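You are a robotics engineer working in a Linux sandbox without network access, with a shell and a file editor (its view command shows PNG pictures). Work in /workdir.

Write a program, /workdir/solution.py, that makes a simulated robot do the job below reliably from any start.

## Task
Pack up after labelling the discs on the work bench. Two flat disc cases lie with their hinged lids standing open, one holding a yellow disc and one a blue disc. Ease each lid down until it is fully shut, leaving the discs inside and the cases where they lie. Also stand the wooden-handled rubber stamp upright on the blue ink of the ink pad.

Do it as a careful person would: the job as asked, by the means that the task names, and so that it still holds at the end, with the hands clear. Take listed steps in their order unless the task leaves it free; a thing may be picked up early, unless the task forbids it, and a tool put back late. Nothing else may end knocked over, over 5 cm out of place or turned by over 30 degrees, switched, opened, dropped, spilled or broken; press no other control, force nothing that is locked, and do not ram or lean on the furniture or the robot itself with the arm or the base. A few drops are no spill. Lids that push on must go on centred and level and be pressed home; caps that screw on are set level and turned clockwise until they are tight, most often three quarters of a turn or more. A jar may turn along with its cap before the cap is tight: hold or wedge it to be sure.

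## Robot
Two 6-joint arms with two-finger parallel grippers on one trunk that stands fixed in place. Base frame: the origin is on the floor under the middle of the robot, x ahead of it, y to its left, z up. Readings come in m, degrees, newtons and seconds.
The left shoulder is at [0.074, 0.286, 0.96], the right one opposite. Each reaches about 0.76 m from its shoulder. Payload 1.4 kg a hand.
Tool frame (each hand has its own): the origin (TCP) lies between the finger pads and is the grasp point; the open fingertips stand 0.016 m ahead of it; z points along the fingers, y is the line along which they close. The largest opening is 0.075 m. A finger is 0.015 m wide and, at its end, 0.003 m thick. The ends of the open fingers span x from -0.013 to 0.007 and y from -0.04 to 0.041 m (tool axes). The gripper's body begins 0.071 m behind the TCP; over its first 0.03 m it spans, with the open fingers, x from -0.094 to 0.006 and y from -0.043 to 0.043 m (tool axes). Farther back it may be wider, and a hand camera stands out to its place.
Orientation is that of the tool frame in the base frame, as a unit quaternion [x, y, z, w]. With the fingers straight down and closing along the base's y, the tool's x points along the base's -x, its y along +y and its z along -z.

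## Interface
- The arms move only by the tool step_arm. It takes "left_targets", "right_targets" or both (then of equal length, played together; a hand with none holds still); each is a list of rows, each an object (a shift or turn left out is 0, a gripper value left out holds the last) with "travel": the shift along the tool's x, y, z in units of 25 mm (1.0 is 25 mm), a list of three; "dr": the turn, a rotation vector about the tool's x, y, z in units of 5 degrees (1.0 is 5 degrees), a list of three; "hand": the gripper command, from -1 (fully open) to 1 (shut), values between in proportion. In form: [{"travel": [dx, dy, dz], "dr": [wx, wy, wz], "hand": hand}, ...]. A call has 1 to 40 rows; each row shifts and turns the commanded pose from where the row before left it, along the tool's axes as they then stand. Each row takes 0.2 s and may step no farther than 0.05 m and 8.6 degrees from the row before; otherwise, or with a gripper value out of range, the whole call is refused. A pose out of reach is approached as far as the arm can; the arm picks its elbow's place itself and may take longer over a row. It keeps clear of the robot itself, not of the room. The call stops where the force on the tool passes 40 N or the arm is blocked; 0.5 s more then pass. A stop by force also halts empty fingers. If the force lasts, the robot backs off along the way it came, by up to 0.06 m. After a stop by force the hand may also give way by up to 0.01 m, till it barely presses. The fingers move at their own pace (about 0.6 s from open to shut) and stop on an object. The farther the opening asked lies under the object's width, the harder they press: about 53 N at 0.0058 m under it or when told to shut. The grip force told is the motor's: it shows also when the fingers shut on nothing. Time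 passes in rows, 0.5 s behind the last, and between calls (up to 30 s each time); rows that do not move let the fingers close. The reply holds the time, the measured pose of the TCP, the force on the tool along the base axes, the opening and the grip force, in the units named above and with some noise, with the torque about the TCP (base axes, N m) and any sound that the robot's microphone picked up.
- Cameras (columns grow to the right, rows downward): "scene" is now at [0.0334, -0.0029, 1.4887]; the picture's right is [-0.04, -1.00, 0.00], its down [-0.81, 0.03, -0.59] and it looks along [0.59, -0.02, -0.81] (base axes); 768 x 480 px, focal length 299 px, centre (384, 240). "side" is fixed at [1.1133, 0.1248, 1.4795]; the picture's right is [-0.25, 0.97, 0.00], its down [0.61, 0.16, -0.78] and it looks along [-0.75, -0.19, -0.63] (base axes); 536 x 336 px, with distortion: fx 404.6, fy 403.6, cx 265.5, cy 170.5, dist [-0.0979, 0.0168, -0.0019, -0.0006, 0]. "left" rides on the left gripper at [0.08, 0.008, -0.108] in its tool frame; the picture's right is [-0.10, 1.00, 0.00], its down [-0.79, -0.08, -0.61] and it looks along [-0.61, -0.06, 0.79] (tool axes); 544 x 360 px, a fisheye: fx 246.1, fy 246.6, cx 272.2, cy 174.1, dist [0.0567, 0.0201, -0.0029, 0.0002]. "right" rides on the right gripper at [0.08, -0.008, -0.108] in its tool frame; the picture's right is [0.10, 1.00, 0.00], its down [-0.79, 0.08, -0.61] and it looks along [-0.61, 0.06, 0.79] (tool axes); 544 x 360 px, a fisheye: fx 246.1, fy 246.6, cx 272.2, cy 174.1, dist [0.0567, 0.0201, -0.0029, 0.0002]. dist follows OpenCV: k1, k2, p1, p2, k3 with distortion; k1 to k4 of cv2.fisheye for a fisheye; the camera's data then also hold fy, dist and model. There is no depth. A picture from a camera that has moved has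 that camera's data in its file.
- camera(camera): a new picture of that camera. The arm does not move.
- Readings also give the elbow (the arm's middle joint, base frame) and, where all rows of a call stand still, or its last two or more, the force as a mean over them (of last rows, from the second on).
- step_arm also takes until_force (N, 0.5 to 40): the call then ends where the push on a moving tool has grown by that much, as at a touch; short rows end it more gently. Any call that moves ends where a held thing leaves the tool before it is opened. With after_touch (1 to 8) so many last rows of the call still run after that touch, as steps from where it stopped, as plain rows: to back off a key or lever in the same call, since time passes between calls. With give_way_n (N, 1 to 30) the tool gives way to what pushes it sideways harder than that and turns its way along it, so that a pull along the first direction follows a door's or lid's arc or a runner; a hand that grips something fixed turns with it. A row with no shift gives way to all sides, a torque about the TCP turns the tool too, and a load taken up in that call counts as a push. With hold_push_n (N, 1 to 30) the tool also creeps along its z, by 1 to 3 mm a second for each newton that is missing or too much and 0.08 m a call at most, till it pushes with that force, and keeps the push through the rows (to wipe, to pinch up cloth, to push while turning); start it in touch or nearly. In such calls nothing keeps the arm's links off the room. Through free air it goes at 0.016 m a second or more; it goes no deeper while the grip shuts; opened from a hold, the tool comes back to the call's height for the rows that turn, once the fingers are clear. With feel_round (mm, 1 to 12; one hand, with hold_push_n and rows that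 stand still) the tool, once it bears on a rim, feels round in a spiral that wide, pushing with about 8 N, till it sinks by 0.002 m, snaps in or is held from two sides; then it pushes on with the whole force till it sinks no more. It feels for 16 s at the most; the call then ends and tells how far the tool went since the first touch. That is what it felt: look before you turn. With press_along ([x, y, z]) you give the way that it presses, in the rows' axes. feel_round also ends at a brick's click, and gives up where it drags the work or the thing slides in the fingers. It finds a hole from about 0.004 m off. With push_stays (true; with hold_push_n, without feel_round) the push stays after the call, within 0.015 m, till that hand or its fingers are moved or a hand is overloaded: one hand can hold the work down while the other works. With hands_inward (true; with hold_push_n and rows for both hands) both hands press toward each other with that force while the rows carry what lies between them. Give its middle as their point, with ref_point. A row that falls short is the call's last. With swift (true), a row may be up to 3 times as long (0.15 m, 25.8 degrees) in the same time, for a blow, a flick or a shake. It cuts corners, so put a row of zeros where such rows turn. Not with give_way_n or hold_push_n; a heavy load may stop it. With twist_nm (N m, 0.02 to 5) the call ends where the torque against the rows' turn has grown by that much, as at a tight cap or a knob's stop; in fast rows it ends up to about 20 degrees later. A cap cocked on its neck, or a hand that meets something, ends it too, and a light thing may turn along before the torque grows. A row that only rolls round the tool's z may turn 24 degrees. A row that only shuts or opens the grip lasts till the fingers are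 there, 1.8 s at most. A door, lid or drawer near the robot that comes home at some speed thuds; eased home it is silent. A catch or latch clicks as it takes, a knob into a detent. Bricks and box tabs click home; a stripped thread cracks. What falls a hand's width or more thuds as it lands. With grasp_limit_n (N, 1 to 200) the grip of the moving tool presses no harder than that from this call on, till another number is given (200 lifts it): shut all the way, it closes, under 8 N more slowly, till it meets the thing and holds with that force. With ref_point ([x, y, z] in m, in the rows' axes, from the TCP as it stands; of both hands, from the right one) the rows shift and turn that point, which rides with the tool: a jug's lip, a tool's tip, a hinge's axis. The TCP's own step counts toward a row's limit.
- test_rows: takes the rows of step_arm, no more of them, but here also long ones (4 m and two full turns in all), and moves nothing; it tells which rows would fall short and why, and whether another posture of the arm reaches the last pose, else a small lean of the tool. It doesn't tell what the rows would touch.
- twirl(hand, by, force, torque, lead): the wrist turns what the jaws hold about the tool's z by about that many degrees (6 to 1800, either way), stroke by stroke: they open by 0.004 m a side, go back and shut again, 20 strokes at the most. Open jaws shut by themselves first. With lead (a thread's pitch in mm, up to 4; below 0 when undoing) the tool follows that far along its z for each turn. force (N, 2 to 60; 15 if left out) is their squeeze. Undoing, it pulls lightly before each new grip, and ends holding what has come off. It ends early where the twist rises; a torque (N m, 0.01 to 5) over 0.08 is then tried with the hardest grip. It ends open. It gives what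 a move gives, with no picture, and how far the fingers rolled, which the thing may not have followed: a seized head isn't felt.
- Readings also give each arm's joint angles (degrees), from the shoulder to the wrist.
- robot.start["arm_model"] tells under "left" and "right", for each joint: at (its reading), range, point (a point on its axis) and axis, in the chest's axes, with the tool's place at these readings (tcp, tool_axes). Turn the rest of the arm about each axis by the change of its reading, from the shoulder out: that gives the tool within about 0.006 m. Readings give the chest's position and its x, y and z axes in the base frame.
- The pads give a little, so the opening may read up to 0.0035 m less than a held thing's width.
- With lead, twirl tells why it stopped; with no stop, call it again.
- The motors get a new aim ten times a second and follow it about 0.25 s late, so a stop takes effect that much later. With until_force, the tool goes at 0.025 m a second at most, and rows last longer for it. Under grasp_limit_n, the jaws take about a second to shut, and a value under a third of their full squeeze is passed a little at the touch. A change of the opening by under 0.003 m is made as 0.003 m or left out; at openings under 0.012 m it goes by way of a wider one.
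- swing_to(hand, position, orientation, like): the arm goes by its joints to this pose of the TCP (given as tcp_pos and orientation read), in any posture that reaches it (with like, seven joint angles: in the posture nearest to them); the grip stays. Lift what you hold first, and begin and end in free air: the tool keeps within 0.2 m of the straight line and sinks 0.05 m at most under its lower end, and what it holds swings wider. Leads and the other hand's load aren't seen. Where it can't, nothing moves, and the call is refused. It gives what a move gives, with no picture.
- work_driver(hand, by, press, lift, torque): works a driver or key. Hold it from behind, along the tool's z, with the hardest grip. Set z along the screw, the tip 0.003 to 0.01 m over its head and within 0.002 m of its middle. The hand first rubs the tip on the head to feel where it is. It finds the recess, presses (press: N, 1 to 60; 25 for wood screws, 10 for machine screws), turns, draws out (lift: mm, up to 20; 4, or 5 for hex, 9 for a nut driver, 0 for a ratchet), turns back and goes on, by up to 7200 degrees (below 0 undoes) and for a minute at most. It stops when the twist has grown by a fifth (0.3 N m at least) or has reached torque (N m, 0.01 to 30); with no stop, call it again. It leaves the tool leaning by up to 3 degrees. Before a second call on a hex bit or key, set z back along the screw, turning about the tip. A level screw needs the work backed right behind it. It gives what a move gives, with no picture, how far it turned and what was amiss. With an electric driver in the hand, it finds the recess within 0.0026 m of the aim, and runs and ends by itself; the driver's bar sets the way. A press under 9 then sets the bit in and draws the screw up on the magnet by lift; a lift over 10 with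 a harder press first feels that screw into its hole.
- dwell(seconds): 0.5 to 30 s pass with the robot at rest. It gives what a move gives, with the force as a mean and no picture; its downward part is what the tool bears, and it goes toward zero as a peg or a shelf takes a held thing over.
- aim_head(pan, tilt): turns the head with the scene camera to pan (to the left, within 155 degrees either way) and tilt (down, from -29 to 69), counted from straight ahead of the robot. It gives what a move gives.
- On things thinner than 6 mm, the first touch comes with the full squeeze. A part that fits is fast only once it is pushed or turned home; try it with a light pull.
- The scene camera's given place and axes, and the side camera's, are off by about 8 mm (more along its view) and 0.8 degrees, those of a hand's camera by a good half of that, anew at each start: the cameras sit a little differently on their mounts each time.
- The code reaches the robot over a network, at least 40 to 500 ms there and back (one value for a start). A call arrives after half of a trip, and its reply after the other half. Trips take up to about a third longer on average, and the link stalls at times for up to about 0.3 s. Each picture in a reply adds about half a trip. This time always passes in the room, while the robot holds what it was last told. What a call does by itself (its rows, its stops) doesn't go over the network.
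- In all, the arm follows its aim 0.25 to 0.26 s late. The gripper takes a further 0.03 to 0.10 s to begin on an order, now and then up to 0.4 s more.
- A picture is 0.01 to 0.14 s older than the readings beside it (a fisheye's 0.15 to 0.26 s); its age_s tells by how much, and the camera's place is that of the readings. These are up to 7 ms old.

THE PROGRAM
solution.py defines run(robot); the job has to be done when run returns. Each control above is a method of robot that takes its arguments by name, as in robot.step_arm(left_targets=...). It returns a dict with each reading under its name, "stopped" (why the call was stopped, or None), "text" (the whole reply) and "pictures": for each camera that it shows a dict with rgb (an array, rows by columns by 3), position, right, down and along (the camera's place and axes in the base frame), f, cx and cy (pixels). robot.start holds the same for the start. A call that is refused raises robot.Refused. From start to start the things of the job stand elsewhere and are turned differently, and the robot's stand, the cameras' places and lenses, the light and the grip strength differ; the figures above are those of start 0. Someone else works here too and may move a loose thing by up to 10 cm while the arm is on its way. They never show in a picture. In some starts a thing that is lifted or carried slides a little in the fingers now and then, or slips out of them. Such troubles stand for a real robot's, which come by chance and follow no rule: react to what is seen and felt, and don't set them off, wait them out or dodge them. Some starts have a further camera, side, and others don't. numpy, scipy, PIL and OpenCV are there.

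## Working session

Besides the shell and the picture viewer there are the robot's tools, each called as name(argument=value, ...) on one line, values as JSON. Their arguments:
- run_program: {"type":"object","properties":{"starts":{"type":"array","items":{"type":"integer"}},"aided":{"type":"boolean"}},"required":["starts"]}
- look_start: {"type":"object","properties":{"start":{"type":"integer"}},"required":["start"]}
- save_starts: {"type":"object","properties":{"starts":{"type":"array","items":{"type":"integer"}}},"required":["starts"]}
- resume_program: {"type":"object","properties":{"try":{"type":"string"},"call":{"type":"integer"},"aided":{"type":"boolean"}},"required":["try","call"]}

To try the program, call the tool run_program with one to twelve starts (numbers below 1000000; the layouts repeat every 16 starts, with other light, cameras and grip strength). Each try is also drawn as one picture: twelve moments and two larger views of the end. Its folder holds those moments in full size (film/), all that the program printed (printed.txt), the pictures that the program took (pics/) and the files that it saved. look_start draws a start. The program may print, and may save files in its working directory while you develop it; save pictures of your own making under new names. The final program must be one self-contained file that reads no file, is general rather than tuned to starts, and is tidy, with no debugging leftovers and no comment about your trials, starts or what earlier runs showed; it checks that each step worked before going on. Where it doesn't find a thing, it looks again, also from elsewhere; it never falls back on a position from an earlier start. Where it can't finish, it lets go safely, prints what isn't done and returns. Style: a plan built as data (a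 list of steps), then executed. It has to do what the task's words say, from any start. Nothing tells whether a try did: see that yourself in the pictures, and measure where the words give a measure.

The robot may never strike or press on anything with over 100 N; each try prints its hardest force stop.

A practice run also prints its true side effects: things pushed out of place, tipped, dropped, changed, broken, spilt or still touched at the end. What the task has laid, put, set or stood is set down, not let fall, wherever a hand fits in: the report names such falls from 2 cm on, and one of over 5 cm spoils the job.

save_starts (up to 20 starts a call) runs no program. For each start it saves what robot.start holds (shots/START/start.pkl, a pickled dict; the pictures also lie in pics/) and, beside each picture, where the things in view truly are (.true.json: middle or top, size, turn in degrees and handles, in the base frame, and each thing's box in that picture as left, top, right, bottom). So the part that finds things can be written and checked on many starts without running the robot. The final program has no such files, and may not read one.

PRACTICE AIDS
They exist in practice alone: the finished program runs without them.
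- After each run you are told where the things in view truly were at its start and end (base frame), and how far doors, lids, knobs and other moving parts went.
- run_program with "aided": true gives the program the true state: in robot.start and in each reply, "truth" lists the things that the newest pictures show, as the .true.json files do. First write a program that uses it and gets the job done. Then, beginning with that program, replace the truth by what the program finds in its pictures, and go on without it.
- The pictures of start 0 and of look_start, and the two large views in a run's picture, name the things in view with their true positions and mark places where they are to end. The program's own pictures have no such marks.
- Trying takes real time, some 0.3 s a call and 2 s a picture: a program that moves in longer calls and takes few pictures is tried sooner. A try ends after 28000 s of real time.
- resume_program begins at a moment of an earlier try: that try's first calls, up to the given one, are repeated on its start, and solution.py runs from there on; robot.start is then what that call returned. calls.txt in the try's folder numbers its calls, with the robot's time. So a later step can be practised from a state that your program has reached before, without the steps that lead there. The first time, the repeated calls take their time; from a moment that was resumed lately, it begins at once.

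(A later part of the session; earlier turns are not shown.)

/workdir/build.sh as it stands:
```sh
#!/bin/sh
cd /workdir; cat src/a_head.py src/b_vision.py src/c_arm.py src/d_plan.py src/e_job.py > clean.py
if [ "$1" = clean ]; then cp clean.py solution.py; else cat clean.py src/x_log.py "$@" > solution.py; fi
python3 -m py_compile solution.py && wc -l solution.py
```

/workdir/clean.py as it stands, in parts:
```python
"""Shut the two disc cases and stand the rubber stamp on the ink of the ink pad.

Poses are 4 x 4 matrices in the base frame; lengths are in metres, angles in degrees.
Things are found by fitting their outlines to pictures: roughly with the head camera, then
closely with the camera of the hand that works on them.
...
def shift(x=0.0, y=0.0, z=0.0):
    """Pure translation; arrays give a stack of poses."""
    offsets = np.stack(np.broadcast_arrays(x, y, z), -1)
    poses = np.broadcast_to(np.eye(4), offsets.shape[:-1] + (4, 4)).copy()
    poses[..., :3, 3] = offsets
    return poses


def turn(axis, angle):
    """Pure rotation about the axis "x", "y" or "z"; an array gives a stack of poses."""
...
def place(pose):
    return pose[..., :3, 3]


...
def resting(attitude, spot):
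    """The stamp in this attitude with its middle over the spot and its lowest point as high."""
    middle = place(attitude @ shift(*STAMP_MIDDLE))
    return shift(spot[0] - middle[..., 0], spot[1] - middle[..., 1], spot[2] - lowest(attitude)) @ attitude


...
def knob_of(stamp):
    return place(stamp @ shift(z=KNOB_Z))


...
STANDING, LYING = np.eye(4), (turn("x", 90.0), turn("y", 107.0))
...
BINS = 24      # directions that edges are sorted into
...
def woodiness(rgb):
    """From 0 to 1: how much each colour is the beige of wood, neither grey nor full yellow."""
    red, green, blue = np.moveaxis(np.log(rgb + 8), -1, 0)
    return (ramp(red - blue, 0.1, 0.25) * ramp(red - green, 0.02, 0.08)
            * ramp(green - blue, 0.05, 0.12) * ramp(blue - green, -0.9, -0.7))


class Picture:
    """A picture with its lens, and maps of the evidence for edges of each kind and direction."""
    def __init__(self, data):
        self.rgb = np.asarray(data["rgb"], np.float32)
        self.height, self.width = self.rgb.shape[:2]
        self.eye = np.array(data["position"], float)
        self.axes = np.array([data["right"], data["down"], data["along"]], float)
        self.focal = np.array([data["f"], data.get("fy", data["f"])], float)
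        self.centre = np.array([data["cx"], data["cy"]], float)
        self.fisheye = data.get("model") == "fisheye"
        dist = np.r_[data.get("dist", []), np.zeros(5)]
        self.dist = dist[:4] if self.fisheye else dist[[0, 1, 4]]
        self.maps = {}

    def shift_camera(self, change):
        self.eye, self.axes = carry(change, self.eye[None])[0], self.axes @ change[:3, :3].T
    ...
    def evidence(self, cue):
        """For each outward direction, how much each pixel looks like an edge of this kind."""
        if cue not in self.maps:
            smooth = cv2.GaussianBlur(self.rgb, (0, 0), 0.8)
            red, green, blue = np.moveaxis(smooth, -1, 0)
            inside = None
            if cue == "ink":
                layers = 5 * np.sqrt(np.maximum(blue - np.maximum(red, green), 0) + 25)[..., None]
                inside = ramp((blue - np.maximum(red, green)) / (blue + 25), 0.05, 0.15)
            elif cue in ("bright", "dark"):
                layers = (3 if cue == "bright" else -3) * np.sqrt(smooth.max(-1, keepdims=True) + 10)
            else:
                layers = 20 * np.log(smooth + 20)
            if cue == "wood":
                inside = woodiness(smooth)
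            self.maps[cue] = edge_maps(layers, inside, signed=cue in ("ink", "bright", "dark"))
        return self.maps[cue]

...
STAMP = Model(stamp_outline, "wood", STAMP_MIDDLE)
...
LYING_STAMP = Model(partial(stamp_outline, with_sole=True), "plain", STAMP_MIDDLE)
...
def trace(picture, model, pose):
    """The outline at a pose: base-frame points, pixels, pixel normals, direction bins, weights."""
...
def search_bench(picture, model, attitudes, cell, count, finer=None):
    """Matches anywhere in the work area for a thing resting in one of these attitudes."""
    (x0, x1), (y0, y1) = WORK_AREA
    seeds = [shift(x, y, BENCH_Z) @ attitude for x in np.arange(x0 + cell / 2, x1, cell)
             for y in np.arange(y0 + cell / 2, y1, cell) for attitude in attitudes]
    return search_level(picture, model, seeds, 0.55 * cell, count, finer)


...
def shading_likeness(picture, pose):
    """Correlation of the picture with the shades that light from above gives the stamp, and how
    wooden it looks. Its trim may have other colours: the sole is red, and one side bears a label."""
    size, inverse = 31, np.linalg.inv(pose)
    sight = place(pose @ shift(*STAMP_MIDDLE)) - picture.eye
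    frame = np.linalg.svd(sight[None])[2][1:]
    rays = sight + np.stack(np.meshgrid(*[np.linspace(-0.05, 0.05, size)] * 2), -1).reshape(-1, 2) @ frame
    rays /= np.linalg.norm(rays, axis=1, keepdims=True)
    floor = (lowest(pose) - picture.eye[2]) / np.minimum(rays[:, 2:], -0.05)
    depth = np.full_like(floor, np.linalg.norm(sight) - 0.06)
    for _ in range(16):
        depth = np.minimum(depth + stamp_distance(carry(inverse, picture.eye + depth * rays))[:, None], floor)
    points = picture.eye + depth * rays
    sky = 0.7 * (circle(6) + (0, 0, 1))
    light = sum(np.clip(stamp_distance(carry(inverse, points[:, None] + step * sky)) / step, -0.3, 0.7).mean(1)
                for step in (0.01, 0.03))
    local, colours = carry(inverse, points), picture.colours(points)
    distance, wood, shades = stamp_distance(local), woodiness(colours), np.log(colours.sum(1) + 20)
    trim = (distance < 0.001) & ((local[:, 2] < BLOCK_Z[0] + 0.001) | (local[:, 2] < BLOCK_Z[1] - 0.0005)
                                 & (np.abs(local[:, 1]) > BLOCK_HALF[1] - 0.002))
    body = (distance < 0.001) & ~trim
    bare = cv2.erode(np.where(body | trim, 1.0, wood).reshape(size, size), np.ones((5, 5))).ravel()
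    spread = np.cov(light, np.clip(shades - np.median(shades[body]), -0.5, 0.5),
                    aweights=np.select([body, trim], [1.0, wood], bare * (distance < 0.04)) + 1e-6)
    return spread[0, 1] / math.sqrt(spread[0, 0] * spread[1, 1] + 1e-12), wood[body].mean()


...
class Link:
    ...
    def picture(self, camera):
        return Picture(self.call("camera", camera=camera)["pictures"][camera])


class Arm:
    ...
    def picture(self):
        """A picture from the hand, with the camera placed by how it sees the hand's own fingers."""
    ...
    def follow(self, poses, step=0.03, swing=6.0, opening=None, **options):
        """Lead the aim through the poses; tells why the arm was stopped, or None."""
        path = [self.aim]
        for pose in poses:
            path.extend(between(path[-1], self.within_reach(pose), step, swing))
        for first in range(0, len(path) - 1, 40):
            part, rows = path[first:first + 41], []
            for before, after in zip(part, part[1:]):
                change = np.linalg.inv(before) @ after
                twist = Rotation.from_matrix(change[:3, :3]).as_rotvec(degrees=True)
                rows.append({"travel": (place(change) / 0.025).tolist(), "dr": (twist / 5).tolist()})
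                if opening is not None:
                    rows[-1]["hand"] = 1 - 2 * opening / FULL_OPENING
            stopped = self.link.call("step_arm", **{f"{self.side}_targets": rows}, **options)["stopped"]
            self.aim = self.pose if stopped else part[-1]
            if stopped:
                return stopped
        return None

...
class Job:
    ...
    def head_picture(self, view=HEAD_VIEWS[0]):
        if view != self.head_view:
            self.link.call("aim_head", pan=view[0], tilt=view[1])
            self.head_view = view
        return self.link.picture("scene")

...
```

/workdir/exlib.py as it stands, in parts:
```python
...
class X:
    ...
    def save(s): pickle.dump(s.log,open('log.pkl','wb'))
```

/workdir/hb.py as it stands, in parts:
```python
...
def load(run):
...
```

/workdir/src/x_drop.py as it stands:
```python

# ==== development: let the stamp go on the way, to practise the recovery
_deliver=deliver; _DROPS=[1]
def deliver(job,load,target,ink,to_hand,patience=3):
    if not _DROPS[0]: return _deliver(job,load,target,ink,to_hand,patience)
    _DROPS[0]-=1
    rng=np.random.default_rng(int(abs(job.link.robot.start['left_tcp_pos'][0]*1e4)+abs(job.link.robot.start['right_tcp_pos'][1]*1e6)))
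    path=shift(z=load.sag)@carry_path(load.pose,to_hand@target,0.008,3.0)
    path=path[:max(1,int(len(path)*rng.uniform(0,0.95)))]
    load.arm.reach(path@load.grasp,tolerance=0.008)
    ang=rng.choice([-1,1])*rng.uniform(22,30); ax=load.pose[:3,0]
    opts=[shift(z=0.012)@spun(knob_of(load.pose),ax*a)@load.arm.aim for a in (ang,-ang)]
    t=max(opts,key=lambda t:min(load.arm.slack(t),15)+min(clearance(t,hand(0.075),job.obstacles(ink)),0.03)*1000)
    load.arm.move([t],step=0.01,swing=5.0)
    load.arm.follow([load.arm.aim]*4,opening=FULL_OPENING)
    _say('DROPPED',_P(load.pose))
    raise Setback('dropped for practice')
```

View /workdir/pics/a.png

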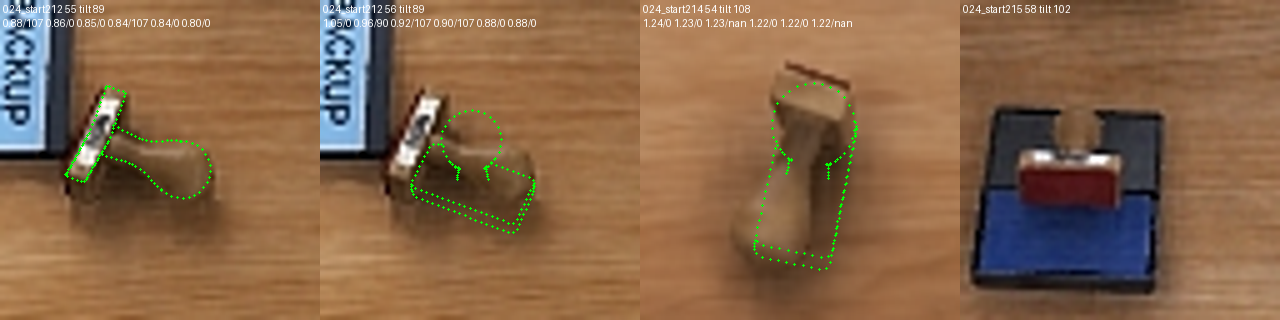

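```bash
cd /workdir; cat > l9.py <<'E'
import pickle,numpy as np,glob,cv2
from clean import *
from PIL import Image
S=[]
for f in sorted(glob.glob('runs/02[34]_*/log.pkl')):
    L=pickle.load(open(f,'rb')); seen=[]; ref=None; view=None; clicks=0; nref=0
    for i,(nm,k,r) in enumerate(L):
        if nm=='aim_head': view=(k['pan'],k['tilt'])
        if 'click' in str(r.get('heard')): clicks+=1
        if nm=='camera' and k['camera']=='scene' and view==(0,55) and clicks>=2:
            if ref is None: ref=r['pictures']['scene']; continue
            prev=[x for x in L[:i] if x[0] in('step_arm','aim_head')][-1][2]
            if min(prev['left_tcp_pos'][2],prev['right_tcp_pos'][2])<0.98: continue
            t=[t for t in r.get('truth',[]) if t['name']=='rubber stamp']
            if t and t[0]['centre'][2]>0.7 and all(np.linalg.norm(np.subtract(t[0]['centre'],c))>0.02 for c in seen): seen.append(t[0]['centre']); S.append((f[5:17],i,r['pictures']['scene'],ref,t[0]))
pickle.dump(S,open('post.pkl','wb')); print(len(S))
g=lambda p:np.log(np.asarray(p['rgb'],np.float32).mean(-1)+20)[150:380,250:520]
print(np.round([np.abs(cv2.phaseCorrelate(g(p),g(ref))[0]).max() for _,_,p,ref,_ in S],2))
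ims=[]
for n,i,p,ref,t in S:
    if (n,t['tilt']) in(('024_start212',89),('024_start214',108),('024_start215',102),('024_start203',89)) and len(ims)<8:
        a,b=(np.log(cv2.GaussianBlur(np.asarray(x['rgb'],np.float32),(0,0),1.0)+20) for x in(p,ref))
        d=a-b; d=np.abs(d-np.median(d,(0,1))).max(-1)
        ims.append(np.clip(d[170:390,230:550]*1000,0,255).astype(np.uint8))
while len(ims)%4: ims.append(ims[0]*0)
Image.fromarray(np.vstack([np.hstack(ims[i:i+4]) for i in range(0,len(ims),4)])).save('pics/a.png')
E
python3 l9.py
```

```text
88
[0.01 0.01 0.07 0.01 0.05 0.01 0.03 0.03 0.03 0.34 0.   0.22 0.23 0.21
 0.17 0.01 0.03 0.06 0.02 0.03 0.27 0.01 0.04 0.   0.04 0.01 0.02 0.23
 0.24 0.22 0.38 0.02 0.04 0.09 0.11 0.12 0.01 0.03 0.12 0.05 0.07 0.01
 0.02 0.01 0.03 0.02 0.15 0.03 0.02 0.11 0.01 0.07 0.11 0.09 0.32 0.3
 0.32 0.3  0.27 0.01 0.05 0.12 0.36 0.34 0.02 0.05 0.02 0.04 0.02 0.26
 0.14 0.   0.03 0.14 0.05 0.02 0.01 0.02 0.03 0.03 0.04 0.01 0.02 0.09
 0.01 0.02 0.02 0.04]
```

View /workdir/pics/a.png

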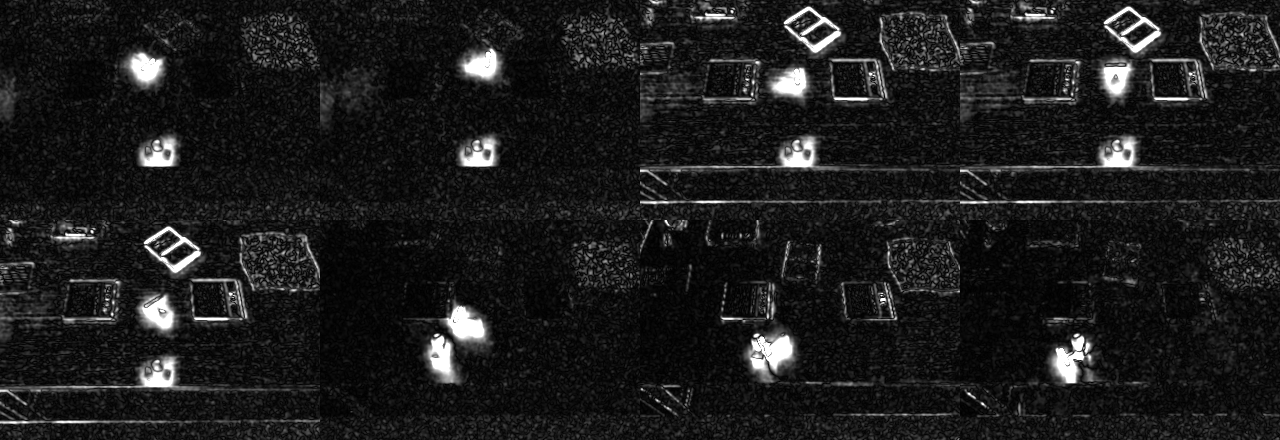

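```bash
cd /workdir; python3 - <<'E'
p='src/b_vision.py'; s=open(p).read()
s=s.replace('''        self.maps = {}

''','''        self.maps, self.changed = {}, None

    def compare(self, earlier):
        """Mark the patches that differ from an earlier picture of the same view."""
        now, before = (np.log(cv2.GaussianBlur(picture.rgb, (0, 0), 1.0) + 20) for picture in (self, earlier))
        differs = np.abs(now - before - np.median(now - before, (0, 1))).max(-1) > 0.08
        self.changed = cv2.dilate(cv2.erode(np.float32(differs), np.ones((5, 5))), np.ones((11, 11)))

''',1)
s=s.replace('''            if cue == "wood":
                inside = woodiness(smooth)
''','''            if cue in ("wood", "changed"):
                inside = woodiness(smooth) if cue == "wood" else self.changed
''')
s=s.replace('''    body = (distance < 0.001) & ~trim
''','''    body = (distance < 0.001) & ~trim
    if not body.any():
        return 0.0, 0.0
''')
open(p,'w').write(s)
E
./build.sh src/x_drop.py; cat > l10.py <<'E'
import pickle,numpy as np,time,glob
from clean import *
from multiprocessing import Pool
S=pickle.load(open('post.pkl','rb'))
CH=LYING_STAMP._replace(cue='changed')
def sect(P,model,pose):
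    _, pixels, _, bins, weights = trace(P, model, pose)
    u, v = np.clip(np.rint(pixels), 0, (P.width - 1, P.height - 1)).astype(int).T
    edges, sectors = P.evidence(model.cue)[bins, v, u], bins * 6 // BINS
    return np.sort(np.bincount(sectors, edges * weights, 6) / (np.bincount(sectors, weights, 6) + 1e-9))[:3].mean()
def work(a):
    n,i,p,ref,t=a; P=Picture(p); P.compare(Picture(ref)); spins = turn("z", np.arange(0.0, 360.0, 12.0)); R=[]
    for k,att in enumerate((spins[:15],spins@LYING[0],spins@LYING[1])):
        for m in search_bench(P,CH,resting(att,(0,0,0)),0.1,12,LYING_STAMP):
            R.append((k,m.pose,m.score,sect(P,STAMP,m.pose),sect(P,LYING_STAMP,m.pose),*shading_likeness(P,m.pose)))
    for m in search_bench(P,STAMP,spins[:15],0.1,30):
        R.append((3,m.pose,m.score,sect(P,STAMP,m.pose),sect(P,LYING_STAMP,m.pose),*shading_likeness(P,m.pose)))
    return n,i,t,P.eye,R
with Pool(2) as pool: pickle.dump(pool.map(work,S),open('post_c.pkl','wb'))
E
OMP_NUM_THREADS=1 timeout 575 python3 l10.py
cat > l11.py <<'E'
import pickle,numpy as np
from clean import *
D=pickle.load(open('post_c.pkl','rb'))
def good(r,t,eye):
    k=knob_of(r[1]); tk=np.array(t['handles'][0]); k=k+(eye-k)*(tk[2]-k[2])/(eye[2]-k[2]); c=place(r[1]@shift(z=0.039)); tc=np.array(t['centre'])
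    ax=(tk-tc)/np.linalg.norm(tk-tc)
    kind=0 if t['tilt']<45 else 2 if t['tilt']>104 else 1
    return np.linalg.norm(k-tk)<0.035 and ax@r[1][:3,2]>0.95 and r[0]%3==kind
for name,fn in (('woodsect',lambda r:(r[2]+r[3]+r[5])*r[6]),('plainsect',lambda r:(r[2]+r[4 if r[0]<3 else 3]+r[5])*r[6]),('2edge',lambda r:(2*r[2]+r[4 if r[0]<3 else 3]+r[5]-0.45)*r[6])):
    print(name); M=[]
    for n,i,t,eye,R in D:
        g=max([fn(r) for r in R if good(r,t,eye)],default=0); b=max([r for r in R if not good(r,t,eye)],key=fn); M.append(g-fn(b))
        if g<1.15 or g-fn(b)<0.15: print('  ',n,i,'tilt',t['tilt'],'z',t['centre'][2],'true %.2f wrong %.2f kind %d dist %.2f'%(g,fn(b),b[0],np.linalg.norm(place(b[1])[:2]-t['centre'][:2])))
    print('  margin',np.percentile(M,[5,25,50]).round(2))
E
python3 l11.py
```

```text
1384 solution.py
woodsect
   023_start209 233 tilt 6 z 0.814 true 1.14 wrong 1.13 kind 2 dist 0.02
   024_start203 134 tilt 89 z 0.776 true 1.11 wrong 0.79 kind 3 dist 0.37
   024_start209 151 tilt 0 z 0.813 true 1.32 wrong 1.17 kind 2 dist 0.02
   024_start212 160 tilt 89 z 0.776 true 1.02 wrong 1.02 kind 0 dist 0.01
   024_start212 208 tilt 89 z 0.776 true 0.84 wrong 1.00 kind 3 dist 0.01
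   024_start215 57 tilt 102 z 0.784 true 0.00 wrong 0.79 kind 3 dist 0.39
  margin [0.15 0.35 0.5 ]
plainsect
   023_start209 233 tilt 6 z 0.814 true 1.14 wrong 1.21 kind 2 dist 0.02
   024_start209 151 tilt 0 z 0.813 true 1.32 wrong 1.22 kind 2 dist 0.02
   024_start212 160 tilt 89 z 0.776 true 1.14 wrong 1.09 kind 0 dist 0.01
   024_start212 208 tilt 89 z 0.776 true 0.96 wrong 1.00 kind 3 dist 0.01
   024_start215 57 tilt 102 z 0.784 true 0.00 wrong 0.92 kind 1 dist 0.04
  margin [0.12 0.33 0.51]
2edge
   023_start207 56 tilt 96 z 0.788 true 1.14 wrong 0.95 kind 2 dist 0.03
   023_start209 233 tilt 6 z 0.814 true 1.26 wrong 1.25 kind 2 dist 0.02
   024_start203 134 tilt 89 z 0.776 true 1.14 wrong 0.80 kind 0 dist 0.28
   024_start212 160 tilt 89 z 0.776 true 1.13 wrong 0.98 kind 0 dist 0.01
   024_start212 208 tilt 89 z 0.776 true 0.90 wrong 0.88 kind 3 dist 0.01
   024_start215 57 tilt 102 z 0.784 true 0.00 wrong 0.96 kind 1 dist 0.04
  margin [0.18 0.39 0.63]
```

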